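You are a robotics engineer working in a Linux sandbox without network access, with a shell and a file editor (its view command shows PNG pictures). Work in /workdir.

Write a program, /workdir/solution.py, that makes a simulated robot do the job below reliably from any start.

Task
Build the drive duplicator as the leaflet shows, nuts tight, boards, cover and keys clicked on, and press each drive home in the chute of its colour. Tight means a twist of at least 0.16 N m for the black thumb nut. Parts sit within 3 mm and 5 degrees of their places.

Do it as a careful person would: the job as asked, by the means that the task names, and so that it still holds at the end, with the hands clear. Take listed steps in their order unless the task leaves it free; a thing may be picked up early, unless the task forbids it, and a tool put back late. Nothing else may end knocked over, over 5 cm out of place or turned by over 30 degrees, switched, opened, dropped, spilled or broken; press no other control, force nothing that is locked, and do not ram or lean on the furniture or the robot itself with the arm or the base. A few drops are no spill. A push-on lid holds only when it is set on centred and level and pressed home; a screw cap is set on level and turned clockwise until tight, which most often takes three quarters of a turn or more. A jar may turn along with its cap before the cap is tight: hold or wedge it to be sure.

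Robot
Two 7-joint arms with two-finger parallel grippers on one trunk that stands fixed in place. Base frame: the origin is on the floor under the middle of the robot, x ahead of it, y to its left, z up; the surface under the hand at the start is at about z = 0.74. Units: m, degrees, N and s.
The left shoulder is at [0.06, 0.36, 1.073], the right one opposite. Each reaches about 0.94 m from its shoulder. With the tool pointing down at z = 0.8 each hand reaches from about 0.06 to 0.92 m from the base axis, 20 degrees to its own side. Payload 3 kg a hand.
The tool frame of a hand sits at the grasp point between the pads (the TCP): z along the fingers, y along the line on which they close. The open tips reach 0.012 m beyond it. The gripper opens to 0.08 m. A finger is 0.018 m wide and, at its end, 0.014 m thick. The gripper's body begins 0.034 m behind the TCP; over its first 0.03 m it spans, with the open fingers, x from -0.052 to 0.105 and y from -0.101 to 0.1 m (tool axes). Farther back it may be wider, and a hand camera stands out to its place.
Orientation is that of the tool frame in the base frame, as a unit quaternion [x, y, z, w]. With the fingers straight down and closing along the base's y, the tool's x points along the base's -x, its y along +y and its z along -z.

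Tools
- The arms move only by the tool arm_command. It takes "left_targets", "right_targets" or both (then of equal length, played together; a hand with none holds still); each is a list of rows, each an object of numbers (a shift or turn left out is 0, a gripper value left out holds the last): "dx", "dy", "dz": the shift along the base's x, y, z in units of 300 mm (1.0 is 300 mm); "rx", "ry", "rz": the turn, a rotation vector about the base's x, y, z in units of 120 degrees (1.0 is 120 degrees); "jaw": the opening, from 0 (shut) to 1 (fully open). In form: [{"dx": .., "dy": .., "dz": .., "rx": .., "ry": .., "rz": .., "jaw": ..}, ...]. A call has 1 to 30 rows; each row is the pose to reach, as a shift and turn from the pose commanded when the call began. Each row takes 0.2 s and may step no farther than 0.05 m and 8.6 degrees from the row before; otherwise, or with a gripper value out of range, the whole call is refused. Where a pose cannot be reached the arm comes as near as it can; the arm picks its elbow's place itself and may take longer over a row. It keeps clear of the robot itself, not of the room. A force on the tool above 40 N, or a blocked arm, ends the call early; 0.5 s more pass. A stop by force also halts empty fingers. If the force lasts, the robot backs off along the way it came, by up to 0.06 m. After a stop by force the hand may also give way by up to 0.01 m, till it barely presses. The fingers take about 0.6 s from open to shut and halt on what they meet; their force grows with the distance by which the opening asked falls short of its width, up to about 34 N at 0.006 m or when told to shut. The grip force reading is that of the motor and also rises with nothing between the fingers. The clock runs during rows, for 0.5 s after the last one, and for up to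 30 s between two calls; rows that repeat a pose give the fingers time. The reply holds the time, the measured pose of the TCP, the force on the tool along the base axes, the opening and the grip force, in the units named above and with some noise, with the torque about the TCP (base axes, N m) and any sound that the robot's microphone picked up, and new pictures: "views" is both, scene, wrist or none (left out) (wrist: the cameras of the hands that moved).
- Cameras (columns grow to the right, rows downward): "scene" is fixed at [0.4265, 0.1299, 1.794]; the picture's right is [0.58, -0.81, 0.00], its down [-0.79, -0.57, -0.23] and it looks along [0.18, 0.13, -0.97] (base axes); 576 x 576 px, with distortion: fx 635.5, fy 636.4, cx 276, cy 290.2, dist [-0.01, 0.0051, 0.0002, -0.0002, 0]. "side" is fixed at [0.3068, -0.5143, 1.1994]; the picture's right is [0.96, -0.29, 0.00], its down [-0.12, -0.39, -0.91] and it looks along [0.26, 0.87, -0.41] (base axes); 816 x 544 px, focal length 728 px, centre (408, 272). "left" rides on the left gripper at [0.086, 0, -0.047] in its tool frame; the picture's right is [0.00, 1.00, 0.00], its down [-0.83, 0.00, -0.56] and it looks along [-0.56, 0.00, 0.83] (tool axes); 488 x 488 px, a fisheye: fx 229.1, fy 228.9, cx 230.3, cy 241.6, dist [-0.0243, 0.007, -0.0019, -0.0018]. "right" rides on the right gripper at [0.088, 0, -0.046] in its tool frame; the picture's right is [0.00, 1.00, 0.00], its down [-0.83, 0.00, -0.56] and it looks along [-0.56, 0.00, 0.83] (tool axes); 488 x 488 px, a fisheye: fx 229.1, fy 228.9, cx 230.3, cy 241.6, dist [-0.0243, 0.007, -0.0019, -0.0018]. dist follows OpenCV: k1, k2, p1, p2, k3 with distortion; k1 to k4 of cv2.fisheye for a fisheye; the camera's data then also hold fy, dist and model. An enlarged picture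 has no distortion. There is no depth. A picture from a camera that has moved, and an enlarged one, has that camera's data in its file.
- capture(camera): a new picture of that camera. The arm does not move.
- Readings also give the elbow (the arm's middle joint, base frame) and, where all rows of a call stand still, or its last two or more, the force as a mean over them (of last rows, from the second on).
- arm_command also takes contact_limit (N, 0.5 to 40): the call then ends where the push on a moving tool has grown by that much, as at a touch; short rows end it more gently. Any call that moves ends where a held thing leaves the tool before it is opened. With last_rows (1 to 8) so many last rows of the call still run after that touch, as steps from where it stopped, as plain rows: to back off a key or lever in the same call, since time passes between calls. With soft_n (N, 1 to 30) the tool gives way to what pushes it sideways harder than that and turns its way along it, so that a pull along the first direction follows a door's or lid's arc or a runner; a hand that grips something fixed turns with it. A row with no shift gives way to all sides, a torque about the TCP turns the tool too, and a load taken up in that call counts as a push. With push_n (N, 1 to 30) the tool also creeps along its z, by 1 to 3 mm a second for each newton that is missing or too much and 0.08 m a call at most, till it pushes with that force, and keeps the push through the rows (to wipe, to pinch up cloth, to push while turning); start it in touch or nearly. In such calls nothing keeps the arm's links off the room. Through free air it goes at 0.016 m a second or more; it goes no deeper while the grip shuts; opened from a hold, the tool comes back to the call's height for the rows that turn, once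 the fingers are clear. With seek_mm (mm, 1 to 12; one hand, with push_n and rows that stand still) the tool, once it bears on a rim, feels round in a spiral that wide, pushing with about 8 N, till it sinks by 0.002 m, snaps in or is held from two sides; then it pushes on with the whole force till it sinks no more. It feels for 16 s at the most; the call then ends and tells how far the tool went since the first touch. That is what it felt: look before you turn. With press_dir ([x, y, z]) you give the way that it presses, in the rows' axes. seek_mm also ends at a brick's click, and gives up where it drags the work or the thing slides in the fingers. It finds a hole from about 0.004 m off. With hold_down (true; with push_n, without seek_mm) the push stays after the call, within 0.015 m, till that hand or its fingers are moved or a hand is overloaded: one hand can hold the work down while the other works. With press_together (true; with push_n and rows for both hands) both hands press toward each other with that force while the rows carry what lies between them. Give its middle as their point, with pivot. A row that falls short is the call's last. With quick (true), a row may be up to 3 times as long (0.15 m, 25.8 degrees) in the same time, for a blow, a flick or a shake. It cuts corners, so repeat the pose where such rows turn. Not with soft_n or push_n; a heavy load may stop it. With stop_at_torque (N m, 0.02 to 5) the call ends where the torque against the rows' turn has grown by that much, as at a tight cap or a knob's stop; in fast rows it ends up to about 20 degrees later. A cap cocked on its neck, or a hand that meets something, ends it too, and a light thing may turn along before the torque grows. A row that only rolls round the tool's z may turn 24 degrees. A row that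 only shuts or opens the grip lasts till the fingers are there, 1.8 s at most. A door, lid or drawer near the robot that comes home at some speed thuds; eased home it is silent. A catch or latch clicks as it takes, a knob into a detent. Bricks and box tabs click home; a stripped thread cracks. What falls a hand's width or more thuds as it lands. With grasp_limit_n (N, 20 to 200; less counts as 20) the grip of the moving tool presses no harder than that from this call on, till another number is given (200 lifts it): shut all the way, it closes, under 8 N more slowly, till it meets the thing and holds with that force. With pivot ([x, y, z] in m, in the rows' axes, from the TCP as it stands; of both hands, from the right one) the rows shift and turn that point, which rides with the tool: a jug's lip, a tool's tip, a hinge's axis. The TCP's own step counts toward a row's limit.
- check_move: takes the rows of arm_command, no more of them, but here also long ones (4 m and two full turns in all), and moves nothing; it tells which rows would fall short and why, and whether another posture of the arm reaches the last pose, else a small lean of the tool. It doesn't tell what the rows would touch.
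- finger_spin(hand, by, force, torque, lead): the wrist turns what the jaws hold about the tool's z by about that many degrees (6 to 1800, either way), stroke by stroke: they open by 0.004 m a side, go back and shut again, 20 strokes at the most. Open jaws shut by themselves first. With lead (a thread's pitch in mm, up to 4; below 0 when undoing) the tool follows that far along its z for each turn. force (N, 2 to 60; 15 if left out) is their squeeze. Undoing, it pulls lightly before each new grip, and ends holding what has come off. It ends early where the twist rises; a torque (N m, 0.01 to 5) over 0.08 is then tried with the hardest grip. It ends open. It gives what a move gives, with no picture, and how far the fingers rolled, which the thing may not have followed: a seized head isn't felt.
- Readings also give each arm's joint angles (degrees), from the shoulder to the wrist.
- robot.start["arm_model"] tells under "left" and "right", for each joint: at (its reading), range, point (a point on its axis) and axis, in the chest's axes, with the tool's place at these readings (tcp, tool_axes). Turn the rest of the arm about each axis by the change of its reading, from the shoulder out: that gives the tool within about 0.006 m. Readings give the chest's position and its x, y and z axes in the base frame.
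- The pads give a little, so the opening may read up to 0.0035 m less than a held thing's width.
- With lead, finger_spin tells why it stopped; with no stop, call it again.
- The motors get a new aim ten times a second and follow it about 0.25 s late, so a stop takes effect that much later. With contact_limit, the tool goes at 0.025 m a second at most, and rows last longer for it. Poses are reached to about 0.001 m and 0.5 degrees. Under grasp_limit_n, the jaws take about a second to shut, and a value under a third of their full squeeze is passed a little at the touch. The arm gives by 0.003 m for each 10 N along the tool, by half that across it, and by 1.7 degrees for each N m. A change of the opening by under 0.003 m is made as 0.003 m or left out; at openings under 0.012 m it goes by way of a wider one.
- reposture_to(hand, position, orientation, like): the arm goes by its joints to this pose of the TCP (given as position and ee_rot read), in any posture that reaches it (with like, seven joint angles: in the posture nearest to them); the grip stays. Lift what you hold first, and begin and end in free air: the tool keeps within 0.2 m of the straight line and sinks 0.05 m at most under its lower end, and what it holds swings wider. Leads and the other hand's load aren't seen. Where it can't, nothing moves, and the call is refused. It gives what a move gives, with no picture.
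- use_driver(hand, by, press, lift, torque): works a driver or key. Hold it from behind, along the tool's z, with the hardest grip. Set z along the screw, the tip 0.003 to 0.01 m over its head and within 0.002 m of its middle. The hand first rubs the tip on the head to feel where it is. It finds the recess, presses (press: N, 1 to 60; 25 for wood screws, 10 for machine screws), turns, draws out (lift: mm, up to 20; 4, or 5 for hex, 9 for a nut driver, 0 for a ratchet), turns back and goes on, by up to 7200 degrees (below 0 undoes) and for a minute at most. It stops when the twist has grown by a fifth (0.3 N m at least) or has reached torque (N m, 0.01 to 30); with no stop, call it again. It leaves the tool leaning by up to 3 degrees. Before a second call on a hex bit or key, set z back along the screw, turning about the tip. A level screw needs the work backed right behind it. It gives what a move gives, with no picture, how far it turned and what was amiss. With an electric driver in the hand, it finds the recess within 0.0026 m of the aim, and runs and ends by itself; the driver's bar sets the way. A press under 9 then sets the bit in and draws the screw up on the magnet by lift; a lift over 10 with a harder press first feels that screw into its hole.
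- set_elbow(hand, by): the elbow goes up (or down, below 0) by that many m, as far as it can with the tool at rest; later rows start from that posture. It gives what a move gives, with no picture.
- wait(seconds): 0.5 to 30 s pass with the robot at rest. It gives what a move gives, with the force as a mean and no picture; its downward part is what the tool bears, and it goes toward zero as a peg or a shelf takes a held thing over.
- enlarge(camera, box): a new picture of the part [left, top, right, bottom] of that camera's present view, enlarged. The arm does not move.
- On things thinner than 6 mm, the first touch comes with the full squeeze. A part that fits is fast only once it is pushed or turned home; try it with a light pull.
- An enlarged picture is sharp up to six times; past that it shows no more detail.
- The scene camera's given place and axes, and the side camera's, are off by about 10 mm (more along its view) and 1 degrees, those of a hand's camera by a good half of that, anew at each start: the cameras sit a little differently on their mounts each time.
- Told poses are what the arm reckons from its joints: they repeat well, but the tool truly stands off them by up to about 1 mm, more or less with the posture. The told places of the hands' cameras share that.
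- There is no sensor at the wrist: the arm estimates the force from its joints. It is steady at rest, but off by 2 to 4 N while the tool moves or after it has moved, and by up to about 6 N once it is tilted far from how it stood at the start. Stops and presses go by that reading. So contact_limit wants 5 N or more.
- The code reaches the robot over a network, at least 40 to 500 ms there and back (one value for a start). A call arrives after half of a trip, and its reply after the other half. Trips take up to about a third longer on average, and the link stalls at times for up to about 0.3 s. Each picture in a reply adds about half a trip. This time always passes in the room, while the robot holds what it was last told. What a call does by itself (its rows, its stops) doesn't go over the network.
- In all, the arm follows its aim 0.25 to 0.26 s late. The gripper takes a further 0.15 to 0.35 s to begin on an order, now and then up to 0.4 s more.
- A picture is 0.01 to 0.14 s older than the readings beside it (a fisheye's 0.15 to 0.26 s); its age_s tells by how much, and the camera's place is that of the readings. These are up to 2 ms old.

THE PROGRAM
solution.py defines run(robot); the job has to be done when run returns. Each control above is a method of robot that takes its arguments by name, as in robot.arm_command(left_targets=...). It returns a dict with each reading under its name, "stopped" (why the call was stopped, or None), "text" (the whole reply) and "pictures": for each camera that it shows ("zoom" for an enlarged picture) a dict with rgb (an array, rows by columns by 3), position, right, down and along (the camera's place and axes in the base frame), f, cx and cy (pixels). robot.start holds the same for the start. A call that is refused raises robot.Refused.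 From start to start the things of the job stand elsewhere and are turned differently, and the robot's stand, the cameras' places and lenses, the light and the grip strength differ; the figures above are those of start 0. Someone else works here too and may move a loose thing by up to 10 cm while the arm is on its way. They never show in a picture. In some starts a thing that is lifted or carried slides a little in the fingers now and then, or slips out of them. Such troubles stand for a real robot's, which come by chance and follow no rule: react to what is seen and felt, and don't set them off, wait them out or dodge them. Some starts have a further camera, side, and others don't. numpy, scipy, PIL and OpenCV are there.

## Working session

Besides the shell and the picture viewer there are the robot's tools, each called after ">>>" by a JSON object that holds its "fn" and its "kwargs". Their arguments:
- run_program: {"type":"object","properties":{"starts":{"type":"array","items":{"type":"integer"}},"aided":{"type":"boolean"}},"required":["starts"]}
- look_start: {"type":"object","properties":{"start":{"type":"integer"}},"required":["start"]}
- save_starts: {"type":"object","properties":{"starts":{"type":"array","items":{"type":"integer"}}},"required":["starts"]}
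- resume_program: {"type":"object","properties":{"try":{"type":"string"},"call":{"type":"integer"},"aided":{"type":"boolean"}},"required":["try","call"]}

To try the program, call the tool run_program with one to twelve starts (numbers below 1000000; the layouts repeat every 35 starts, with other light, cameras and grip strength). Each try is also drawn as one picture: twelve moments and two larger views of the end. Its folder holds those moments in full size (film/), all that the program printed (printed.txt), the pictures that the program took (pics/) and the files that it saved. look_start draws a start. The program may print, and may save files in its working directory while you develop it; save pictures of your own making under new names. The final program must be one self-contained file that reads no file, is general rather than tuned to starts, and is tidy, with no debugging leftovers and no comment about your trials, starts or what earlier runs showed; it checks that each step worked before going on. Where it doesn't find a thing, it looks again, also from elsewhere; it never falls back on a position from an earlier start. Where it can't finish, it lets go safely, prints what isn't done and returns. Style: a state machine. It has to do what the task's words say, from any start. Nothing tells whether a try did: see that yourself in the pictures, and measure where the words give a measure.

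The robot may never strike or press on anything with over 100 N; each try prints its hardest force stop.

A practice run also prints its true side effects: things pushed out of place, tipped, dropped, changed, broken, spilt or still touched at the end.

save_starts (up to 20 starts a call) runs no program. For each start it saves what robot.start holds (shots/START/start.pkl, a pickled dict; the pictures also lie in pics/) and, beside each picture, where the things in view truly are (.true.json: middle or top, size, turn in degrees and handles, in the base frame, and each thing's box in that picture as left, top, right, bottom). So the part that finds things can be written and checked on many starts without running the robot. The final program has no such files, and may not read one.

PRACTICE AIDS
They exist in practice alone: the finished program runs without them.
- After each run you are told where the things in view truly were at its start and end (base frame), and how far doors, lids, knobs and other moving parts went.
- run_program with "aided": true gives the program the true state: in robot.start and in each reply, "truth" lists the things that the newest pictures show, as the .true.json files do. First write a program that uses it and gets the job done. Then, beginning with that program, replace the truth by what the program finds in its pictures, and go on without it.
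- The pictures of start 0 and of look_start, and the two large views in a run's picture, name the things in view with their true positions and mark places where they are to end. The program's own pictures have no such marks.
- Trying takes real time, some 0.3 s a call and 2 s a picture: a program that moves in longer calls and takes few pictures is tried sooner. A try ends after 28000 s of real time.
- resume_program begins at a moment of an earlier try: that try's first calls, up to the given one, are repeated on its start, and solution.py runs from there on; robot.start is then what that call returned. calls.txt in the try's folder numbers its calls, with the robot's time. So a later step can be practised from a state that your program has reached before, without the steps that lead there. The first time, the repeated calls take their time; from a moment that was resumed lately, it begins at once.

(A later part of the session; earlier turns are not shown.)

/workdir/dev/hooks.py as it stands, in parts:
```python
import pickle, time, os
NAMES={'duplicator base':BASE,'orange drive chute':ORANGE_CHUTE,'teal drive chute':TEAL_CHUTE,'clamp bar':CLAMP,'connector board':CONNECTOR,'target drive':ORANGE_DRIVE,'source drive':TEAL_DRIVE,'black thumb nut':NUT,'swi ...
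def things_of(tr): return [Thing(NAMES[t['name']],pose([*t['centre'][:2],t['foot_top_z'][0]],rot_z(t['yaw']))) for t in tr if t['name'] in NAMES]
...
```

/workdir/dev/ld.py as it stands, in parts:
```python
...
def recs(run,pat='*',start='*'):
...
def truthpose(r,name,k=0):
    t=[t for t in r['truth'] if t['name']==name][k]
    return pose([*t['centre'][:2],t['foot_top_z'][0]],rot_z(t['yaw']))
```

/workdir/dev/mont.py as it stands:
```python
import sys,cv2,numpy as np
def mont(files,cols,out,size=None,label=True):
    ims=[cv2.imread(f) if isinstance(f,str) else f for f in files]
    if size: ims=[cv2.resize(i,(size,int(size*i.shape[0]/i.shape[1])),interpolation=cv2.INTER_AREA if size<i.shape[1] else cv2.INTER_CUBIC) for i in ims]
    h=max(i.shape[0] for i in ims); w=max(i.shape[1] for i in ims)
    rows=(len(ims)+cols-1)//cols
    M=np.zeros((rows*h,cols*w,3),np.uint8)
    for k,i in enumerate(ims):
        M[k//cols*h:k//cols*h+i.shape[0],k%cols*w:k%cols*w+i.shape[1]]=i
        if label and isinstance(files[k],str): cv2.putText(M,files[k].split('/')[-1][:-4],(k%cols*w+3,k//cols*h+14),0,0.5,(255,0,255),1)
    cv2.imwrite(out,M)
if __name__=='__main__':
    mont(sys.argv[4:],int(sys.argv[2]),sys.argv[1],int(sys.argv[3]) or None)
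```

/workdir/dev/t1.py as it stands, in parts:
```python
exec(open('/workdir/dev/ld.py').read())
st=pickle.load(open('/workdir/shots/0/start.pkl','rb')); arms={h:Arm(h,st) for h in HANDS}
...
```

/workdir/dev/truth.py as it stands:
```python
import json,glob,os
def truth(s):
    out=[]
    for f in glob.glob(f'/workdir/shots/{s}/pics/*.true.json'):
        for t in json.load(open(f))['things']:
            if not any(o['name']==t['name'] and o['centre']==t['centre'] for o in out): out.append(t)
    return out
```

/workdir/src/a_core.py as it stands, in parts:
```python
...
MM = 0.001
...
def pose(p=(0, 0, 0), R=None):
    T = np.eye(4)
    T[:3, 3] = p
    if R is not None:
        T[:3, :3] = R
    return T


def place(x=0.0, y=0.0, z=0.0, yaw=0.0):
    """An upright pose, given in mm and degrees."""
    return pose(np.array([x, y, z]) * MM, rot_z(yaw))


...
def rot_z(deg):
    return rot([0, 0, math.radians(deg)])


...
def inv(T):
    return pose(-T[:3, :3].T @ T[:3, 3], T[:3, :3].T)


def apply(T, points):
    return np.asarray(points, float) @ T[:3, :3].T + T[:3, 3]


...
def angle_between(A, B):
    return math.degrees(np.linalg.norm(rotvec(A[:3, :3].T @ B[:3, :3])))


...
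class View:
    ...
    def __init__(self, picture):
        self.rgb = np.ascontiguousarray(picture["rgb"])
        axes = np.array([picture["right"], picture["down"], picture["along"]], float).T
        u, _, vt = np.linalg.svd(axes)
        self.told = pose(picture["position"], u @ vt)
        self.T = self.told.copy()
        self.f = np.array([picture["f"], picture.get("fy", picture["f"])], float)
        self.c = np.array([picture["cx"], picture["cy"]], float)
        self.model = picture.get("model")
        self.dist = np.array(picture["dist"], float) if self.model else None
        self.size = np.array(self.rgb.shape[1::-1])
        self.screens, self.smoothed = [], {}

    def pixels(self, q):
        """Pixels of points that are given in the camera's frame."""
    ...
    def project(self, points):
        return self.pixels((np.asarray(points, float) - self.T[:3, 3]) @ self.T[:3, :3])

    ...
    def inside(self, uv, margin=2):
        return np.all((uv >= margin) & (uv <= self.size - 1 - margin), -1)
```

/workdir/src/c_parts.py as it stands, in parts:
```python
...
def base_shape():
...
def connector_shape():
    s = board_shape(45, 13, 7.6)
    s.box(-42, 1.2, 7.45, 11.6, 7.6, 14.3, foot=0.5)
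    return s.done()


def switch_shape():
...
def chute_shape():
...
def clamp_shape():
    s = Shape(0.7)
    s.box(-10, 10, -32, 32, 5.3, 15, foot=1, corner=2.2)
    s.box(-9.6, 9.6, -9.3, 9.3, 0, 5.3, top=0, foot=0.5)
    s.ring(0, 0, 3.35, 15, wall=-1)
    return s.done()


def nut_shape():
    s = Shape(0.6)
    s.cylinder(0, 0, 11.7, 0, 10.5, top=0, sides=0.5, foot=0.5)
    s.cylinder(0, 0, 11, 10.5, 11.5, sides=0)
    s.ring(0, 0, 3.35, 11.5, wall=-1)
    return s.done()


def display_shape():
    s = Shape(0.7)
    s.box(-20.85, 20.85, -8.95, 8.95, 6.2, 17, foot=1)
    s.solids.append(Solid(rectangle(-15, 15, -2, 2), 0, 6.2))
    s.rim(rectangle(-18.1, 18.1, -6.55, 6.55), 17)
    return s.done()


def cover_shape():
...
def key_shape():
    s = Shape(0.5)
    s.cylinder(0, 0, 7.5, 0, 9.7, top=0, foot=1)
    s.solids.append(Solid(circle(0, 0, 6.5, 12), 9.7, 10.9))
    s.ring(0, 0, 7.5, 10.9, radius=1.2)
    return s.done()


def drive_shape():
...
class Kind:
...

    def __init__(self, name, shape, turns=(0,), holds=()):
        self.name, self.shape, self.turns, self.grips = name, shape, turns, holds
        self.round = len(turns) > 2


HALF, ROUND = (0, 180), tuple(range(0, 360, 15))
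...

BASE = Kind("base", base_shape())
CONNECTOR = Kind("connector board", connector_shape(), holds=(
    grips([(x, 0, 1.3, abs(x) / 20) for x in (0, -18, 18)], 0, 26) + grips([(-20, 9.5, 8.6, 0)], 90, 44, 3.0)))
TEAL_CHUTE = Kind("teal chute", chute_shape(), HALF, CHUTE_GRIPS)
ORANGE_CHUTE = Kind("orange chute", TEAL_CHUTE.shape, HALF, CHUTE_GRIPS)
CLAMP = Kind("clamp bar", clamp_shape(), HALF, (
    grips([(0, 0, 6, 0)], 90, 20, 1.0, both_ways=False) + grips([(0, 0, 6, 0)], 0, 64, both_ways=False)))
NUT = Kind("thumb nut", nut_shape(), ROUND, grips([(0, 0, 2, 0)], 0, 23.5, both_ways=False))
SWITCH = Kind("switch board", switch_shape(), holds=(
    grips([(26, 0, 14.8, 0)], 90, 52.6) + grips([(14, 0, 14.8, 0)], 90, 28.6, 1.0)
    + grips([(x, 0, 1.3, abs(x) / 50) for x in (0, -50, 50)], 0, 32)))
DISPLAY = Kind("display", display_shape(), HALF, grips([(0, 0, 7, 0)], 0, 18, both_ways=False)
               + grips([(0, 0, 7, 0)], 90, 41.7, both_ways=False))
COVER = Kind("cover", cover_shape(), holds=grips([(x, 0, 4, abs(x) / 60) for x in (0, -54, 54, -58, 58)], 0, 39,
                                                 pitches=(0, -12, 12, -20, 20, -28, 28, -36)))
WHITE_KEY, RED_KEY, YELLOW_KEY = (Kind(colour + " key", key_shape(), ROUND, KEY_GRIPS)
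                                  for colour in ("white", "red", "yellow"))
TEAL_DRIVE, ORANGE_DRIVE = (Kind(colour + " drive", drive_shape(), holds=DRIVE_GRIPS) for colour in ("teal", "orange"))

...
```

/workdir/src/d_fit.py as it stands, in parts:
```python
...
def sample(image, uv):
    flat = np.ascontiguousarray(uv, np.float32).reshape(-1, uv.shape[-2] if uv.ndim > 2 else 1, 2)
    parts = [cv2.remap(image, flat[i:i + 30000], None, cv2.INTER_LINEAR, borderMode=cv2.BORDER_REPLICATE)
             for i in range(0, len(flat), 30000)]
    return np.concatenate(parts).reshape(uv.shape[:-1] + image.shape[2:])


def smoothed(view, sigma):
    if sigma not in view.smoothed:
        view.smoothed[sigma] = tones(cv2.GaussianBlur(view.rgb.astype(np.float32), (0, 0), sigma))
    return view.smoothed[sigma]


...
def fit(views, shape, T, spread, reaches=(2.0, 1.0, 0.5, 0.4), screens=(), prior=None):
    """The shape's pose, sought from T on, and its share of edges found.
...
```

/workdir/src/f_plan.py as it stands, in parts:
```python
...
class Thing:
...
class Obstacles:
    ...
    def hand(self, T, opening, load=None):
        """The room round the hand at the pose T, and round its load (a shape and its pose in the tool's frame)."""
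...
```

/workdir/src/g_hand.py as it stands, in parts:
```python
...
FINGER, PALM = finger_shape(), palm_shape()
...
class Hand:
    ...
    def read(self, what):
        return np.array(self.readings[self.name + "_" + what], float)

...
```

>>> {"fn": "run_program", "kwargs": {"starts": [0,1,4,10,12,15,22,26,31,33], "aided": true}}

```text
start 0: the program ran to its end; ended at 115 s after 94 calls; force stops 0; side effects: none; picture: runs/013_start0/film.png
truly, at the start (base frame, m): duplicator base middle [0.637, 0.275, 0.759], turned -87.0 degrees; orange drive chute middle [0.751, 0.283, 0.766], turned -90.0 degrees; teal drive chute middle [0.825, 0.225, 0.766], turned -85.0 degrees; clamp bar middle [0.414, 0.524, 0.747], turned 52.0 degrees; clamp bar middle [0.467, 0.417, 0.747], turned 78.0 degrees; connector board middle [0.458, 0.033, 0.747], turned 11.0 degrees; target drive middle [0.674, 0.072, 0.817], turned -119.0 degrees; connector board middle [0.565, -0.017, 0.747], turned -179.0 degrees; source drive middle [0.719, 0.047, 0.817], turned -119.0 degrees; black thumb nut middle [0.832, 0.089, 0.746], turned -109.0 degrees; black thumb nut middle [0.453, 0.143, 0.746], turned 93.0 degrees; switch board middle [0.844, 0.598, 0.751], turned 48.0 degrees; display module middle [0.449, 0.277, 0.748], turned 18.0 degrees; switch cover middle [0.596, 0.556, 0.748], turned 84.0 degrees; white key cap middle [0.529, 0.225, 0.746], turned 67.0 degrees; red key cap middle [0.688, 0.42, 0.746], turned -158.0 degrees
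truly, at the end (base frame, m): duplicator base middle [0.637, 0.275, 0.759], turned -87.0 degrees; orange drive chute middle [0.751, 0.283, 0.766], turned -90.0 degrees; teal drive chute middle [0.825, 0.225, 0.766], turned -85.0 degrees; clamp bar middle [0.414, 0.524, 0.747], turned 52.0 degrees; clamp bar middle [0.467, 0.417, 0.747], turned 78.0 degrees; connector board middle [0.458, 0.033, 0.747], turned 11.0 degrees; target drive middle [0.674, 0.072, 0.817], turned -119.0 degrees; connector board middle [0.565, -0.017, 0.747], turned -179.0 degrees; source drive middle [0.719, 0.047, 0.817], turned -119.0 degrees; black thumb nut middle [0.832, 0.089, 0.746], turned -109.0 degrees; black thumb nut middle [0.453, 0.143, 0.746], turned 93.0 degrees; switch board middle [0.844, 0.598, 0.751], turned 48.0 degrees; display module middle [0.449, 0.277, 0.748], turned 18.0 degrees; switch cover middle [0.596, 0.556, 0.748], turned 84.0 degrees; white key cap middle [0.529, 0.225, 0.746], turned 67.0 degrees; red key cap middle [0.688, 0.42, 0.746], turned -158.0 degrees
done 49 114.1 85.83807897567749

start 1: the program ran to its end; ended at 122 s after 101 calls; force stops 0; side effects: none; picture: runs/013_start1/film.png
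truly, at the start (base frame, m): duplicator base middle [0.68, 0.134, 0.759], turned -92.0 degrees; orange drive chute middle [0.81, 0.105, 0.766], turned -92.0 degrees; teal drive chute middle [0.868, 0.083, 0.766], turned -89.0 degrees; clamp bar middle [0.775, 0.327, 0.747], turned 164.0 degrees; clamp bar middle [0.824, 0.479, 0.747], turned -25.0 degrees; connector board middle [0.518, -0.105, 0.747], turned 140.0 degrees; target drive middle [0.809, -0.122, 0.817], turned -73.0 degrees; connector board middle [0.524, 0.032, 0.747], turned -107.0 degrees; source drive middle [0.858, -0.107, 0.817], turned -73.0 degrees; black thumb nut middle [0.719, -0.058, 0.746], turned -22.0 degrees; black thumb nut middle [0.814, -0.241, 0.746], turned 39.0 degrees; switch board middle [0.535, 0.313, 0.751], turned -155.0 degrees; display module middle [0.64, 0.418, 0.748], turned -58.0 degrees; switch cover middle [0.527, 0.185, 0.748], turned -90.0 degrees; white key cap middle [0.821, 0.375, 0.746], turned 112.0 degrees; red key cap middle [0.704, 0.338, 0.746], turned -166.0 degrees
truly, at the end (base frame, m): duplicator base middle [0.68, 0.134, 0.759], turned -92.0 degrees; orange drive chute middle [0.81, 0.105, 0.766], turned -92.0 degrees; teal drive chute middle [0.868, 0.083, 0.766], turned -89.0 degrees; clamp bar middle [0.775, 0.327, 0.747], turned 164.0 degrees; clamp bar middle [0.824, 0.479, 0.747], turned -25.0 degrees; connector board middle [0.518, -0.105, 0.747], turned 140.0 degrees; target drive middle [0.809, -0.122, 0.817], turned -73.0 degrees; connector board middle [0.524, 0.032, 0.747], turned -107.0 degrees; source drive middle [0.858, -0.107, 0.817], turned -73.0 degrees; black thumb nut middle [0.719, -0.058, 0.746], turned -22.0 degrees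; black thumb nut middle [0.814, -0.241, 0.746], turned 39.0 degrees; switch board middle [0.535, 0.313, 0.751], turned -155.0 degrees; display module middle [0.64, 0.418, 0.748], turned -58.0 degrees; switch cover middle [0.527, 0.185, 0.748], turned -90.0 degrees; white key cap middle [0.821, 0.375, 0.746], turned 112.0 degrees; red key cap middle [0.704, 0.338, 0.746], turned -166.0 degrees
done 52 121.5 90.98492860794067

start 4: the program ran to its end; ended at 114 s after 102 calls; force stops 0; side effects: none; picture: runs/013_start4/film.png
truly, at the start (base frame, m): duplicator base middle [0.608, 0.104, 0.759], turned -19.0 degrees; orange drive chute middle [0.789, 0.086, 0.766], turned -104.0 degrees; teal drive chute middle [0.876, 0.08, 0.766], turned -85.0 degrees; clamp bar middle [0.607, 0.262, 0.747], turned 82.0 degrees; clamp bar middle [0.81, 0.3, 0.747], turned 66.0 degrees; connector board middle [0.683, -0.182, 0.747], turned -170.0 degrees; target drive middle [0.804, -0.098, 0.817], turned -90.0 degrees; connector board middle [0.46, -0.189, 0.747], turned 175.0 degrees; source drive middle [0.856, -0.098, 0.817], turned -90.0 degrees; black thumb nut middle [0.413, 0.022, 0.746], turned -73.0 degrees; black thumb nut middle [0.608, -0.078, 0.746], turned 95.0 degrees; switch board middle [0.459, 0.357, 0.751], turned -47.0 degrees; display module middle [0.682, 0.316, 0.748], turned 142.0 degrees; switch cover middle [0.636, 0.414, 0.748], turned -138.0 degrees; white key cap middle [0.853, 0.461, 0.746], turned 129.0 degrees; red key cap middle [0.583, 0.326, 0.746], turned -135.0 degrees
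truly, at the end (base frame, m): duplicator base middle [0.608, 0.104, 0.759], turned -19.0 degrees; orange drive chute middle [0.789, 0.086, 0.766], turned -104.0 degrees; teal drive chute middle [0.876, 0.08, 0.766], turned -85.0 degrees; clamp bar middle [0.607, 0.262, 0.747], turned 82.0 degrees; clamp bar middle [0.81, 0.3, 0.747], turned 66.0 degrees; connector board middle [0.683, -0.182, 0.747], turned -170.0 degrees; target drive middle [0.804, -0.098, 0.817], turned -90.0 degrees; connector board middle [0.46, -0.189, 0.747], turned 175.0 degrees; source drive middle [0.856, -0.098, 0.817], turned -90.0 degrees; black thumb nut middle [0.413, 0.022, 0.746], turned -73.0 degrees; black thumb nut middle [0.608, -0.078, 0.746], turned 95.0 degrees; switch board middle [0.459, 0.357, 0.751], turned -47.0 degrees; display module middle [0.682, 0.316, 0.748], turned 142.0 degrees; switch cover middle [0.636, 0.414, 0.748], turned -138.0 degrees; white key cap middle [0.853, 0.461, 0.746], turned 129.0 degrees; red key cap middle [0.583, 0.326, 0.746], turned -135.0 degrees
done 52 113.8 84.9020516872406

start 10: the program ran to its end; ended at 103 s after 102 calls; force stops 0; side effects: none; picture: runs/013_start10/film.png
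truly, at the start (base frame, m): duplicator base middle [0.669, 0.14, 0.759], turned -90.0 degrees; orange drive chute middle [0.824, 0.12, 0.766], turned -90.0 degrees; teal drive chute middle [0.918, 0.171, 0.766], turned -84.0 degrees; clamp bar middle [0.808, 0.292, 0.747], turned -24.0 degrees; clamp bar middle [0.659, 0.515, 0.747], turned -117.0 degrees; connector board middle [0.622, -0.046, 0.747], turned 0.0 degrees; target drive middle [0.863, -0.058, 0.817], turned -102.0 degrees; connector board middle [0.533, -0.028, 0.747], turned -67.0 degrees; source drive middle [0.914, -0.069, 0.817], turned -102.0 degrees; black thumb nut middle [0.747, -0.048, 0.746], turned -34.0 degrees; black thumb nut middle [0.519, 0.097, 0.746], turned 123.0 degrees; switch board middle [0.648, 0.408, 0.751], turned 38.0 degrees; display module middle [0.74, 0.321, 0.748], turned 21.0 degrees; switch cover middle [0.861, 0.377, 0.748], turned 4.0 degrees; white key cap middle [0.686, 0.317, 0.746], turned -10.0 degrees; red key cap middle [0.637, 0.265, 0.746], turned -180.0 degrees
truly, at the end (base frame, m): duplicator base middle [0.669, 0.14, 0.759], turned -90.0 degrees; orange drive chute middle [0.824, 0.12, 0.766], turned -90.0 degrees; teal drive chute middle [0.918, 0.171, 0.766], turned -84.0 degrees; clamp bar middle [0.808, 0.292, 0.747], turned -24.0 degrees; clamp bar middle [0.659, 0.515, 0.747], turned -117.0 degrees; connector board middle [0.622, -0.046, 0.747], turned 0.0 degrees; target drive middle [0.863, -0.058, 0.817], turned -102.0 degrees; connector board middle [0.533, -0.028, 0.747], turned -67.0 degrees; source drive middle [0.914, -0.069, 0.817], turned -102.0 degrees; black thumb nut middle [0.747, -0.048, 0.746], turned -34.0 degrees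; black thumb nut middle [0.519, 0.097, 0.746], turned 123.0 degrees; switch board middle [0.648, 0.408, 0.751], turned 38.0 degrees; display module middle [0.74, 0.321, 0.748], turned 21.0 degrees; switch cover middle [0.861, 0.377, 0.748], turned 4.0 degrees; white key cap middle [0.686, 0.317, 0.746], turned -10.0 degrees; red key cap middle [0.637, 0.265, 0.746], turned -180.0 degrees
done 52 102.5 81.06574058532715

start 12: the program ran to its end; ended at 119 s after 103 calls; force stops 0; side effects: none; picture: runs/013_start12/film.png
truly, at the start (base frame, m): duplicator base middle [0.656, 0.01, 0.759], turned 0.0 degrees; orange drive chute middle [0.802, 0.104, 0.766], turned -92.0 degrees; teal drive chute middle [0.874, 0.12, 0.766], turned -96.0 degrees; clamp bar middle [0.823, 0.437, 0.747], turned 134.0 degrees; clamp bar middle [0.503, 0.188, 0.747], turned -24.0 degrees; connector board middle [0.401, -0.037, 0.747], turned -63.0 degrees; target drive middle [0.818, -0.116, 0.817], turned -88.0 degrees; connector board middle [0.712, -0.134, 0.747], turned 153.0 degrees; source drive middle [0.87, -0.114, 0.817], turned -88.0 degrees; black thumb nut middle [0.558, -0.123, 0.746], turned -58.0 degrees; black thumb nut middle [0.783, -0.256, 0.746], turned -18.0 degrees; switch board middle [0.518, 0.311, 0.751], turned 83.0 degrees; display module middle [0.737, 0.178, 0.748], turned 173.0 degrees; switch cover middle [0.752, 0.293, 0.748], turned 28.0 degrees; white key cap middle [0.636, 0.162, 0.746], turned 172.0 degrees; red key cap middle [0.857, 0.313, 0.746], turned -28.0 degrees
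truly, at the end (base frame, m): duplicator base middle [0.656, 0.01, 0.759], turned 0.0 degrees; orange drive chute middle [0.802, 0.104, 0.766], turned -92.0 degrees; teal drive chute middle [0.874, 0.12, 0.766], turned -96.0 degrees; clamp bar middle [0.823, 0.437, 0.747], turned 134.0 degrees; clamp bar middle [0.503, 0.188, 0.747], turned -24.0 degrees; connector board middle [0.401, -0.037, 0.747], turned -63.0 degrees; target drive middle [0.818, -0.116, 0.817], turned -88.0 degrees; connector board middle [0.712, -0.134, 0.747], turned 153.0 degrees; source drive middle [0.87, -0.114, 0.817], turned -88.0 degrees; black thumb nut middle [0.558, -0.123, 0.746], turned -58.0 degrees; black thumb nut middle [0.783, -0.256, 0.746], turned -18.0 degrees; switch board middle [0.518, 0.311, 0.751], turned 83.0 degrees; display module middle [0.737, 0.178, 0.748], turned 173.0 degrees; switch cover middle [0.752, 0.293, 0.748], turned 28.0 degrees; white key cap middle [0.636, 0.162, 0.746], turned 172.0 degrees; red key cap middle [0.857, 0.313, 0.746], turned -28.0 degrees
done 52 118.5 85.48621964454651

start 15: the program ran to its end; ended at 127 s after 102 calls; force stops 0; side effects: none; picture: runs/013_start15/film.png
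truly, at the start (base frame, m): duplicator base middle [0.523, 0.097, 0.759], turned -60.0 degrees; orange drive chute middle [0.801, 0.165, 0.766], turned -81.0 degrees; teal drive chute middle [0.868, 0.097, 0.766], turned -90.0 degrees; clamp bar middle [0.861, 0.314, 0.747], turned -109.0 degrees; clamp bar middle [0.519, 0.413, 0.747], turned -12.0 degrees; connector board middle [0.624, -0.102, 0.747], turned -92.0 degrees; target drive middle [0.722, -0.119, 0.817], turned -120.0 degrees; connector board middle [0.726, 0.16, 0.747], turned 104.0 degrees; source drive middle [0.767, -0.145, 0.817], turned -120.0 degrees; black thumb nut middle [0.697, -0.004, 0.746], turned -39.0 degrees; black thumb nut middle [0.788, 0.005, 0.746], turned 103.0 degrees; switch board middle [0.645, 0.336, 0.751], turned -127.0 degrees; display module middle [0.77, 0.495, 0.748], turned -37.0 degrees; switch cover middle [0.922, 0.412, 0.748], turned -41.0 degrees; white key cap middle [0.674, 0.139, 0.746], turned -44.0 degrees; red key cap middle [0.738, 0.321, 0.746], turned -152.0 degrees
truly, at the end (base frame, m): duplicator base middle [0.523, 0.097, 0.759], turned -60.0 degrees; orange drive chute middle [0.801, 0.165, 0.766], turned -81.0 degrees; teal drive chute middle [0.868, 0.097, 0.766], turned -90.0 degrees; clamp bar middle [0.861, 0.314, 0.747], turned -109.0 degrees; clamp bar middle [0.519, 0.413, 0.747], turned -12.0 degrees; connector board middle [0.624, -0.102, 0.747], turned -92.0 degrees; target drive middle [0.722, -0.119, 0.817], turned -120.0 degrees; connector board middle [0.726, 0.16, 0.747], turned 104.0 degrees; source drive middle [0.767, -0.145, 0.817], turned -120.0 degrees; black thumb nut middle [0.697, -0.004, 0.746], turned -39.0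 degrees; black thumb nut middle [0.788, 0.005, 0.746], turned 103.0 degrees; switch board middle [0.645, 0.336, 0.751], turned -127.0 degrees; display module middle [0.77, 0.495, 0.748], turned -37.0 degrees; switch cover middle [0.922, 0.412, 0.748], turned -41.0 degrees; white key cap middle [0.674, 0.139, 0.746], turned -44.0 degrees; red key cap middle [0.738, 0.321, 0.746], turned -152.0 degrees
done 52 126.8 92.70634961128235

start 22: the program ran to its end; ended at 121 s after 104 calls; force stops 0; side effects: none; picture: runs/013_start22/film.png
truly, at the start (base frame, m): duplicator base middle [0.444, 0.168, 0.759], turned -173.0 degrees; orange drive chute middle [0.75, 0.15, 0.766], turned -82.0 degrees; teal drive chute middle [0.83, 0.166, 0.766], turned -92.0 degrees; clamp bar middle [0.602, 0.229, 0.747], turned -16.0 degrees; clamp bar middle [0.749, 0.333, 0.747], turned -119.0 degrees; connector board middle [0.499, -0.044, 0.747], turned 78.0 degrees; target drive middle [0.762, -0.029, 0.817], turned -102.0 degrees; connector board middle [0.677, 0.17, 0.747], turned 79.0 degrees; source drive middle [0.813, -0.04, 0.817], turned -102.0 degrees; black thumb nut middle [0.595, 0.088, 0.746], turned -21.0 degrees; black thumb nut middle [0.615, 0.032, 0.746], turned 15.0 degrees; switch board middle [0.413, 0.444, 0.751], turned 18.0 degrees; display module middle [0.759, 0.472, 0.748], turned 1.0 degrees; switch cover middle [0.557, 0.409, 0.748], turned 52.0 degrees; white key cap middle [0.653, 0.304, 0.746], turned -152.0 degrees; red key cap middle [0.416, 0.308, 0.746], turned -8.0 degrees
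truly, at the end (base frame, m): duplicator base middle [0.444, 0.168, 0.759], turned -173.0 degrees; orange drive chute middle [0.75, 0.15, 0.766], turned -82.0 degrees; teal drive chute middle [0.83, 0.166, 0.766], turned -92.0 degrees; clamp bar middle [0.602, 0.229, 0.747], turned -16.0 degrees; clamp bar middle [0.749, 0.333, 0.747], turned -119.0 degrees; connector board middle [0.499, -0.044, 0.747], turned 78.0 degrees; target drive middle [0.762, -0.029, 0.817], turned -102.0 degrees; connector board middle [0.677, 0.17, 0.747], turned 79.0 degrees; source drive middle [0.813, -0.04, 0.817], turned -102.0 degrees; black thumb nut middle [0.595, 0.088, 0.746], turned -21.0 degrees; black thumb nut middle [0.615, 0.032, 0.746], turned 15.0 degrees; switch board middle [0.413, 0.444, 0.751], turned 18.0 degrees; display module middle [0.759, 0.472, 0.748], turned 1.0 degrees; switch cover middle [0.557, 0.409, 0.748], turned 52.0 degrees; white key cap middle [0.653, 0.304, 0.746], turned -152.0 degrees; red key cap middle [0.416, 0.308, 0.746], turned -8.0 degrees
done 52 120.4 86.2951967716217

start 26: the program ran to its end; ended at 107 s after 102 calls; force stops 0; side effects: none; picture: runs/013_start26/film.png
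truly, at the start (base frame, m): duplicator base middle [0.659, 0.169, 0.759], turned -90.0 degrees; orange drive chute middle [0.792, 0.204, 0.766], turned -84.0 degrees; teal drive chute middle [0.882, 0.156, 0.766], turned -90.0 degrees; clamp bar middle [0.83, 0.358, 0.747], turned -107.0 degrees; clamp bar middle [0.425, 0.242, 0.747], turned 65.0 degrees; connector board middle [0.658, -0.13, 0.747], turned -174.0 degrees; target drive middle [0.772, -0.126, 0.817], turned -58.0 degrees; connector board middle [0.425, 0.053, 0.747], turned -3.0 degrees; source drive middle [0.817, -0.098, 0.817], turned -58.0 degrees; black thumb nut middle [0.486, 0.144, 0.746], turned 141.0 degrees; black thumb nut middle [0.585, -0.047, 0.746], turned -50.0 degrees; switch board middle [0.543, 0.342, 0.751], turned 160.0 degrees; display module middle [0.73, 0.379, 0.748], turned 28.0 degrees; switch cover middle [0.624, 0.43, 0.748], turned -166.0 degrees; white key cap middle [0.723, 0.325, 0.746], turned -82.0 degrees; red key cap middle [0.679, 0.036, 0.746], turned -87.0 degrees
truly, at the end (base frame, m): duplicator base middle [0.659, 0.169, 0.759], turned -90.0 degrees; orange drive chute middle [0.792, 0.204, 0.766], turned -84.0 degrees; teal drive chute middle [0.882, 0.156, 0.766], turned -90.0 degrees; clamp bar middle [0.83, 0.358, 0.747], turned -107.0 degrees; clamp bar middle [0.425, 0.242, 0.747], turned 65.0 degrees; connector board middle [0.658, -0.13, 0.747], turned -174.0 degrees; target drive middle [0.772, -0.126, 0.817], turned -58.0 degrees; connector board middle [0.425, 0.053, 0.747], turned -3.0 degrees; source drive middle [0.817, -0.098, 0.817], turned -58.0 degrees; black thumb nut middle [0.486, 0.144, 0.746], turned 141.0 degrees; black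 thumb nut middle [0.585, -0.047, 0.746], turned -50.0 degrees; switch board middle [0.543, 0.342, 0.751], turned 160.0 degrees; display module middle [0.73, 0.379, 0.748], turned 28.0 degrees; switch cover middle [0.624, 0.43, 0.748], turned -166.0 degrees; white key cap middle [0.723, 0.325, 0.746], turned -82.0 degrees; red key cap middle [0.679, 0.036, 0.746], turned -87.0 degrees
done 52 107.2 83.33210039138794

start 31: the program ran to its end; ended at 121 s after 102 calls; force stops 0; side effects: none; picture: runs/013_start31/film.png
truly, at the start (base frame, m): duplicator base middle [0.537, 0.086, 0.759], turned 3.0 degrees; orange drive chute middle [0.798, 0.078, 0.766], turned 88.0 degrees; teal drive chute middle [0.87, 0.112, 0.766], turned -89.0 degrees; clamp bar middle [0.859, 0.274, 0.747], turned -42.0 degrees; clamp bar middle [0.937, 0.402, 0.747], turned -148.0 degrees; connector board middle [0.542, -0.043, 0.747], turned 8.0 degrees; target drive middle [0.815, -0.122, 0.817], turned -89.0 degrees; connector board middle [0.532, -0.113, 0.747], turned -32.0 degrees; source drive middle [0.867, -0.122, 0.817], turned -89.0 degrees; black thumb nut middle [0.645, -0.075, 0.746], turned -117.0 degrees; black thumb nut middle [0.696, -0.123, 0.746], turned 36.0 degrees; switch board middle [0.526, 0.351, 0.751], turned -160.0 degrees; display module middle [0.729, 0.168, 0.748], turned -92.0 degrees; switch cover middle [0.631, 0.268, 0.748], turned -10.0 degrees; white key cap middle [0.737, 0.1, 0.746], turned 70.0 degrees; red key cap middle [0.653, 0.205, 0.746], turned -103.0 degrees
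truly, at the end (base frame, m): duplicator base middle [0.537, 0.086, 0.759], turned 3.0 degrees; orange drive chute middle [0.798, 0.078, 0.766], turned 88.0 degrees; teal drive chute middle [0.87, 0.112, 0.766], turned -89.0 degrees; clamp bar middle [0.859, 0.274, 0.747], turned -42.0 degrees; clamp bar middle [0.937, 0.402, 0.747], turned -148.0 degrees; connector board middle [0.542, -0.043, 0.747], turned 8.0 degrees; target drive middle [0.815, -0.122, 0.817], turned -89.0 degrees; connector board middle [0.532, -0.113, 0.747], turned -32.0 degrees; source drive middle [0.867, -0.122, 0.817], turned -89.0 degrees; black thumb nut middle [0.645, -0.075, 0.746], turned -117.0 degrees; black thumb nut middle [0.696, -0.123, 0.746], turned 36.0 degrees; switch board middle [0.526, 0.351, 0.751], turned -160.0 degrees; display module middle [0.729, 0.168, 0.748], turned -92.0 degrees; switch cover middle [0.631, 0.268, 0.748], turned -10.0 degrees; white key cap middle [0.737, 0.1, 0.746], turned 70.0 degrees; red key cap middle [0.653, 0.205, 0.746], turned -103.0 degrees
done 52 120.9 85.19859075546265

start 33: the program ran to its end; ended at 130 s after 95 calls; force stops 0; side effects: none; picture: runs/013_start33/film.png
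truly, at the start (base frame, m): duplicator base middle [0.687, 0.228, 0.759], turned -92.0 degrees; orange drive chute middle [0.816, 0.232, 0.766], turned -88.0 degrees; teal drive chute middle [0.872, 0.2, 0.766], turned -90.0 degrees; clamp bar middle [0.58, 0.578, 0.747], turned -44.0 degrees; clamp bar middle [0.805, 0.399, 0.747], turned 140.0 degrees; connector board middle [0.482, 0.041, 0.747], turned 78.0 degrees; target drive middle [0.711, -0.004, 0.817], turned -105.0 degrees; connector board middle [0.539, -0.049, 0.747], turned 83.0 degrees; source drive middle [0.761, -0.017, 0.817], turned -105.0 degrees; black thumb nut middle [0.575, 0.242, 0.746], turned -170.0 degrees; black thumb nut middle [0.578, 0.058, 0.746], turned -172.0 degrees; switch board middle [0.457, 0.4, 0.751], turned 162.0 degrees; display module middle [0.576, 0.429, 0.748], turned 62.0 degrees; switch cover middle [0.661, 0.458, 0.748], turned -95.0 degrees; white key cap middle [0.555, 0.292, 0.746], turned 45.0 degrees; red key cap middle [0.599, 0.37, 0.746], turned 63.0 degrees
truly, at the end (base frame, m): duplicator base middle [0.687, 0.228, 0.759], turned -92.0 degrees; orange drive chute middle [0.816, 0.232, 0.766], turned -88.0 degrees; teal drive chute middle [0.872, 0.2, 0.766], turned -90.0 degrees; clamp bar middle [0.58, 0.578, 0.747], turned -44.0 degrees; clamp bar middle [0.805, 0.399, 0.747], turned 140.0 degrees; connector board middle [0.482, 0.041, 0.747], turned 78.0 degrees; target drive middle [0.711, -0.004, 0.817], turned -105.0 degrees; connector board middle [0.539, -0.049, 0.747], turned 83.0 degrees; source drive middle [0.761, -0.017, 0.817], turned -105.0 degrees; black thumb nut middle [0.575, 0.242, 0.746], turned -170.0 degrees; black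 thumb nut middle [0.578, 0.058, 0.746], turned -172.0 degrees; switch board middle [0.457, 0.4, 0.751], turned 162.0 degrees; display module middle [0.576, 0.429, 0.748], turned 62.0 degrees; switch cover middle [0.661, 0.458, 0.748], turned -95.0 degrees; white key cap middle [0.555, 0.292, 0.746], turned 45.0 degrees; red key cap middle [0.599, 0.37, 0.746], turned 63.0 degrees
done 49 129.4 91.09968066215515
```

```bash
cd /workdir && cat > src/h_find.py <<'EOF'
# ---------------------------------------------------------------- searching the table for a shape

BINS = 12


def clear_of_hand(view, uv):
    """Which of these pixels show the table, not the hand."""
    if view.mask is None:
        view.mask = np.ones(view.rgb.shape[:2], np.uint8)
        for shape, T, _ in view.screens:
            corners = apply(inv(view.T) @ T, shape.solids[0].corners)
            lines = np.linspace(corners[:, None], corners[None], 9).reshape(-1, 3)
            seen = view.pixels(lines[lines[:, 2] > 0.2 * np.linalg.norm(lines, axis=1)])
            if len(seen) and (shape is FINGER or not view.model):
                cv2.fillConvexPoly(view.mask, cv2.convexHull(seen.astype(np.int32)), 0)
        view.mask = cv2.erode(view.mask, np.ones((9, 9), np.uint8), borderValue=0)
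    return sample(view.mask, uv) * view.inside(uv) > 0


def edge_maps(views, height, low, high, cell):
    """For each direction, how clearly an edge crosses each cell of a level plane, and where that plane is seen."""
    x, y = (np.arange(a, b, cell) for a, b in zip(low, high))
    grid = np.stack([*np.meshgrid(x, y, indexing="ij"), np.full((len(x), len(y)), height)], -1)
    maps, seen = np.zeros((BINS, len(x), len(y)), np.float32), np.zeros((len(x), len(y)), bool)
    for view in views:
        rim = np.array([(u, v) for u in (0, 0.5, 1) for v in (0, 0.5, 1)]) * view.size
        rays = view.rays(rim)
        rays[:, 2] = np.minimum(rays[:, 2], -0.1)
        ends = (view.T[:3, 3] + rays * (height - view.T[2, 3]) / rays[:, 2:])[:, :2]
        (i0, j0), (i1, j1) = (np.clip((f(ends, 0) - low) / cell, 0, seen.shape).astype(int) for f in (np.min, np.max))
        if min(i1 - i0, j1 - j0) < 8:
            continue
        uv = view.project(grid[i0:i1, j0:j1])
        valid = cv2.erode(clear_of_hand(view, uv).astype(np.uint8), np.ones((3, 3), np.uint8)) > 0
        blur = 0.5 * cell * view.f[0] / (view.T[2, 3] - height)
        flat = sample(smoothed(view, 0.7 if blur < 1 else 1.4 if blur < 2 else 2.8), uv)
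        gx, gy = (cv2.Sobel(flat, cv2.CV_32F, *order, scale=1 / 8) for order in ((0, 1), (1, 0)))
        a, b = np.sum(gx * gx - gy * gy, -1), 2 * np.sum(gx * gy, -1)
        power = np.hypot(a, b) + 1e-12
        clearness = valid * power / (power + 0.014 ** 2)
        for k, angle in enumerate(np.arange(BINS) * 2 * np.pi / BINS):
            along = np.maximum(0, (a * math.cos(angle) + b * math.sin(angle)) / power)
            np.maximum(maps[k, i0:i1, j0:j1], clearness * along ** 3, out=maps[k, i0:i1, j0:j1])
        seen[i0:i1, j0:j1] |= valid
    return maps, seen


def candidates(views, kind, foot, low, high, count):
    """The likeliest poses of a kind, by the rims of its top, within the corners low and high."""
    shape = kind.shape
    top = np.flatnonzero((shape.a[:, 2] > 0.9) & (np.abs(shape.point[:, 2] - kind.top) < 4 * MM))
    top = top[np.linspace(0, len(top) - 1, 56).astype(int)]
    normal = shape.b[top, :2]
    points = shape.point[top, :2] + normal * shape.radius[top, None]
    radius = np.linalg.norm(points, axis=1).max()
    cell = 0.65 * MM + radius / 60
    edge = math.ceil(radius / cell) + 1
    low = np.asarray(low) - edge * cell
    maps, seen = edge_maps(views, foot + kind.top, low, np.asarray(high) + edge * cell, cell)
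    crowd = cv2.blur(maps.mean(0), (9, 9))
    maps = [np.where(seen, cv2.GaussianBlur(m, (0, 0), 0.7) - 0.6 * crowd, 0.15).astype(np.float32) for m in maps]
    n, m = np.array(seen.shape) - 2 * edge
    best, turn = np.full((n, m), -1.0, np.float32), np.zeros((n, m))
    for yaw in [0] if kind.round else np.linspace(0, 180, round(2 * radius / cell), endpoint=False):
        R = rot_z(yaw)[:2, :2]
        bins = np.round((np.degrees(np.arctan2(normal[:, 1], normal[:, 0])) + yaw) * BINS / 180).astype(int) % BINS
        total = np.zeros((n, m), np.float32)
        for k, (i, j) in zip(bins, edge + np.round(points @ R.T / cell).astype(int)):
            total += maps[k][i:i + n, j:j + m]
        turn[total > best] = yaw
        best = np.maximum(best, total)
    peaks = np.argwhere((best >= cv2.dilate(best, np.ones((9, 9), np.uint8))) & (best > 0.2 * len(top)))
    peaks = peaks[np.argsort(-best[tuple(peaks.T)])[:count]]
    return [(pose((*(low + (p + edge) * cell), foot), rot_z(turn[tuple(p)])), best[tuple(p)] / len(top)) for p in peaks]
EOF
python3 - <<'EOF'
p='src/a_core.py'; s=open(p).read()
s=s.replace("self.screens, self.smoothed = [], {}","self.screens, self.smoothed, self.mask = [], {}, None")
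open(p,'w').write(s)
p='src/c_parts.py'; s=open(p).read()
s=s.replace('''    def __init__(self, name, shape, turns=(0,), holds=()):
        self.name, self.shape, self.turns, self.grips = name, shape, turns, holds
''','''    def __init__(self, name, shape, top, turns=(0,), holds=()):
        self.name, self.shape, self.top, self.turns, self.grips = name, shape, top * MM, turns, holds
''')
for a,b in [('base_shape())','base_shape(), 7)'),('connector_shape(), holds','connector_shape(), 7.6, holds'),('chute_shape(), HALF','chute_shape(), 51, HALF'),('TEAL_CHUTE.shape, HALF','TEAL_CHUTE.shape, 51, HALF'),('clamp_shape(), HALF','clamp_shape(), 15, HALF'),('nut_shape(), ROUND','nut_shape(), 11.5, ROUND'),('switch_shape(), holds','switch_shape(), 7.2, holds'),('display_shape(), HALF','display_shape(), 17, HALF'),('cover_shape(), holds','cover_shape(), 16.1, holds'),('key_shape(), ROUND','key_shape(), 10, ROUND'),('drive_shape(), holds','drive_shape(), 146, holds')]:
    assert a in s,a; s=s.replace(a,b)
open(p,'w').write(s)
EOF
cat > dev/ds.py <<'EOF'
exec(open('/workdir/dev/ld.py').read())
from truth import truth
import time,os
NAMES={'duplicator base':BASE,'orange drive chute':ORANGE_CHUTE,'teal drive chute':TEAL_CHUTE,'clamp bar':CLAMP,'connector board':CONNECTOR,'target drive':ORANGE_DRIVE,'source drive':TEAL_DRIVE,'black thumb nut':NUT,'switch board':SWITCH,'display module':DISPLAY,'switch cover':COVER,'white key cap':WHITE_KEY,'red key cap':RED_KEY,'yellow key cap':YELLOW_KEY}
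def things_of(tr): return [Thing(NAMES[t['name']],pose([*t['centre'][:2],t['foot_top_z'][0]],rot_z(t['yaw']))) for t in tr if t['name'] in NAMES]
STARTS=[0,1,4,10,12,15,22,26,31,33]
def load(s,run=13,cal=True):
    R=recs(run,'*',s); tr=[]
    for r in R:
        for t in r['truth']:
            if not any(o['name']==t['name'] and np.abs(np.subtract(o['centre'],t['centre'])).max()<0.004 for o in tr): tr.append(t)
    f=f'/workdir/dev/cal_{run}_{s}.pkl'
    if cal and os.path.exists(f):
        F=pickle.load(open(f,'rb'))
        for r in R: r['v'].T=r['v'].told@F[r['cam']]
    st={}
    for r in R: st.setdefault(r['tag'],[]).append(r['v'])
    return st,things_of(tr),tr
EOF
cat > dev/t2.py <<'EOF'
exec(open('/workdir/dev/ds.py').read())
for s in STARTS:
    st,th,tr=load(s,cal=False); B=[t for t in th if t.kind is BASE][0].T; out=[]
    t0=time.time()
    for k in ('overl0','overl1','overr0','overr1'):
        c=candidates(st[k][1:5],BASE,0.74,(0.35,-0.2),(0.9,0.5),3)
        out.append(' '.join('%.0f/%.2f'%(np.linalg.norm(T[:2,3]-B[:2,3])*1e3,sc) for T,sc in c))
    t1=time.time()
    for k in ('orbitl','orbitr'):
        o=[]
        for v in st[k]:
            c=candidates([v],BASE,0.74,B[:2,3]-0.04,B[:2,3]+0.04,1)
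            if not c: o.append('none'); continue
            fs=[fit([v],BASE.shape,c[0][0]@place(yaw=y),(20,20,20,2,2,5),(6,4,2,1,0.6)) for y in HALF]
            T,sp=max(fs,key=lambda f:f[1])
            o.append('%.2f:%.2f/%.2f%s'%(c[0][1],sp,min(f[1] for f in fs),'' if angle_between(T,B)<5 else 'WRONG'))
        out.append('\n    '+' '.join(o))
    print(s,len(th),'%.1f %.1f'%(t1-t0,time.time()-t1),' | '.join(out))
EOF
python3 dev/t2.py
```

```text
0 16 0.4 0.9 2/0.78 479/0.51 465/0.51 | 4/0.81 169/0.54 42/0.52 | 471/0.55 450/0.52 10/0.51 | 14/0.66 449/0.55 427/0.52 | 
    0.74:0.87/0.45 0.78:0.84/0.52 0.77:0.82/0.50 0.77:0.87/0.51 0.78:0.76/0.51 0.78:0.81/0.51 | 
    0.79:0.81/0.51 0.78:0.86/0.53 0.78:0.85/0.52
1 16 0.3 1.2 2/0.71 317/0.51 47/0.48 | 11/0.82 308/0.50 159/0.50 | 5/0.70 255/0.44 229/0.44 | 9/0.79 316/0.47 152/0.46 | 
    0.80:0.66/0.45 0.77:0.78/0.52 0.80:0.79/0.51 0.79:0.76/0.49 0.78:0.72/0.50 0.80:0.78/0.52 | 
    0.82:0.84/0.51 0.79:0.88/0.52 0.79:0.82/0.47 0.79:0.76/0.48 0.80:0.84/0.46 0.81:0.83/0.51
4 16 0.3 1.2 9/0.61 352/0.49 311/0.47 | 6/0.60 244/0.48 231/0.47 | 4/0.71 51/0.49 236/0.43 | 10/0.67 57/0.48 236/0.46 | 
    0.63:0.43/0.38 0.67:0.69/0.45 0.68:0.66/0.39 0.72:0.63/0.46 0.68:0.40/0.36 0.72:0.64/0.47 | 
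    0.70:0.69/0.46 0.69:0.75/0.49 0.67:0.73/0.50 0.65:0.69/0.45 0.71:0.66/0.49 0.68:0.69/0.41
10 16 0.3 1.1 1/0.67 361/0.46 324/0.43 | 1/0.67 222/0.51 155/0.45 | 7/0.62 211/0.42 206/0.41 | 8/0.68 207/0.45 214/0.45 | 
    0.71:0.71/0.51 0.64:0.61/0.41 0.76:0.62/0.51 0.74:0.68/0.49 0.73:0.72/0.50 0.75:0.69/0.50 | 
    0.73:0.70/0.51 0.70:0.70/0.51 0.67:0.64/0.45 0.73:0.71/0.43 0.76:0.73/0.44 0.77:0.68/0.50
12 16 0.3 1.2 10/0.49 440/0.49 152/0.48 | 192/0.56 5/0.55 186/0.50 | 5/0.78 144/0.50 179/0.49 | 8/0.73 161/0.49 192/0.48 | 
    0.67:0.66/0.43 0.78:0.73/0.54 0.77:0.71/0.53 0.76:0.76/0.46 0.75:0.72/0.51 0.71:0.65/0.46 | 
    0.76:0.77/0.50 0.73:0.44/0.39 0.74:0.78/0.51 0.75:0.66/0.46 0.74:0.74/0.51 0.79:0.74/0.46
15 16 0.4 1.2 7/0.65 382/0.47 346/0.46 | 364/0.45 330/0.45 346/0.45 | 8/0.69 325/0.46 369/0.44 | 13/0.66 318/0.44 330/0.43 | 
    0.59:0.60/0.46 0.64:0.66/0.51 0.63:0.55/0.39 0.67:0.59/0.50 0.65:0.73/0.43 0.66:0.64/0.48 | 
    0.59:0.42/0.27 0.71:0.55/0.44 0.62:0.38/0.33WRONG 0.69:0.57/0.41 0.64:0.69/0.38 0.69:0.62/0.39
22 16 0.4 1.2 4/0.55 325/0.46 366/0.44 | 353/0.47 365/0.45 333/0.43 | 7/0.65 431/0.41 443/0.40 | 340/0.45 345/0.41 12/0.41 | 
    0.61:0.59/0.30 0.61:0.67/0.43 0.54:0.67/0.34 0.64:0.60/0.38 0.60:0.59/0.42 0.61:0.42/0.29 | 
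    0.63:0.42/0.42WRONG 0.54:0.57/0.37 0.60:0.51/0.41 0.62:0.42/0.37 0.61:0.57/0.30 0.57:0.64/0.33
26 16 0.3 1.1 5/0.75 330/0.55 326/0.48 | 4/0.81 327/0.52 24/0.49 | 5/0.66 206/0.54 27/0.47 | 4/0.81 211/0.56 311/0.48 | 
    0.72:0.77/0.53 0.78:0.79/0.46 0.76:0.77/0.52 0.77:0.75/0.51 0.76:0.76/0.52 0.79:0.70/0.50 | 
    0.80:0.77/0.50 0.81:0.80/0.52 0.77:0.74/0.45 0.78:0.72/0.47 0.80:0.75/0.45 0.82:0.78/0.50
31 16 0.4 1.2 13/0.64 387/0.49 329/0.44 | 397/0.49 8/0.48 322/0.48 | 2/0.67 244/0.44 249/0.38 | 6/0.64 388/0.44 336/0.43 | 
    0.63:0.64/0.42 0.67:0.64/0.49 0.64:0.53/0.42 0.70:0.65/0.52 0.65:0.67/0.44 0.69:0.69/0.52 | 
    0.63:0.71/0.43 0.64:0.66/0.47 0.62:0.63/0.44 0.72:0.70/0.47 0.65:0.64/0.43 0.71:0.62/0.48
33 16 0.4 1.0 9/0.79 38/0.48 33/0.47 | 8/0.80 140/0.51 149/0.50 | 224/0.52 4/0.50 429/0.47 | 8/0.74 222/0.52 149/0.52 | 
    0.79:0.83/0.42 0.78:0.85/0.43 0.80:0.85/0.47 0.79:0.85/0.38 0.78:0.78/0.51 0.79:0.84/0.51 | 
    0.79:0.77/0.51 0.78:0.81/0.52 0.80:0.85/0.52
```

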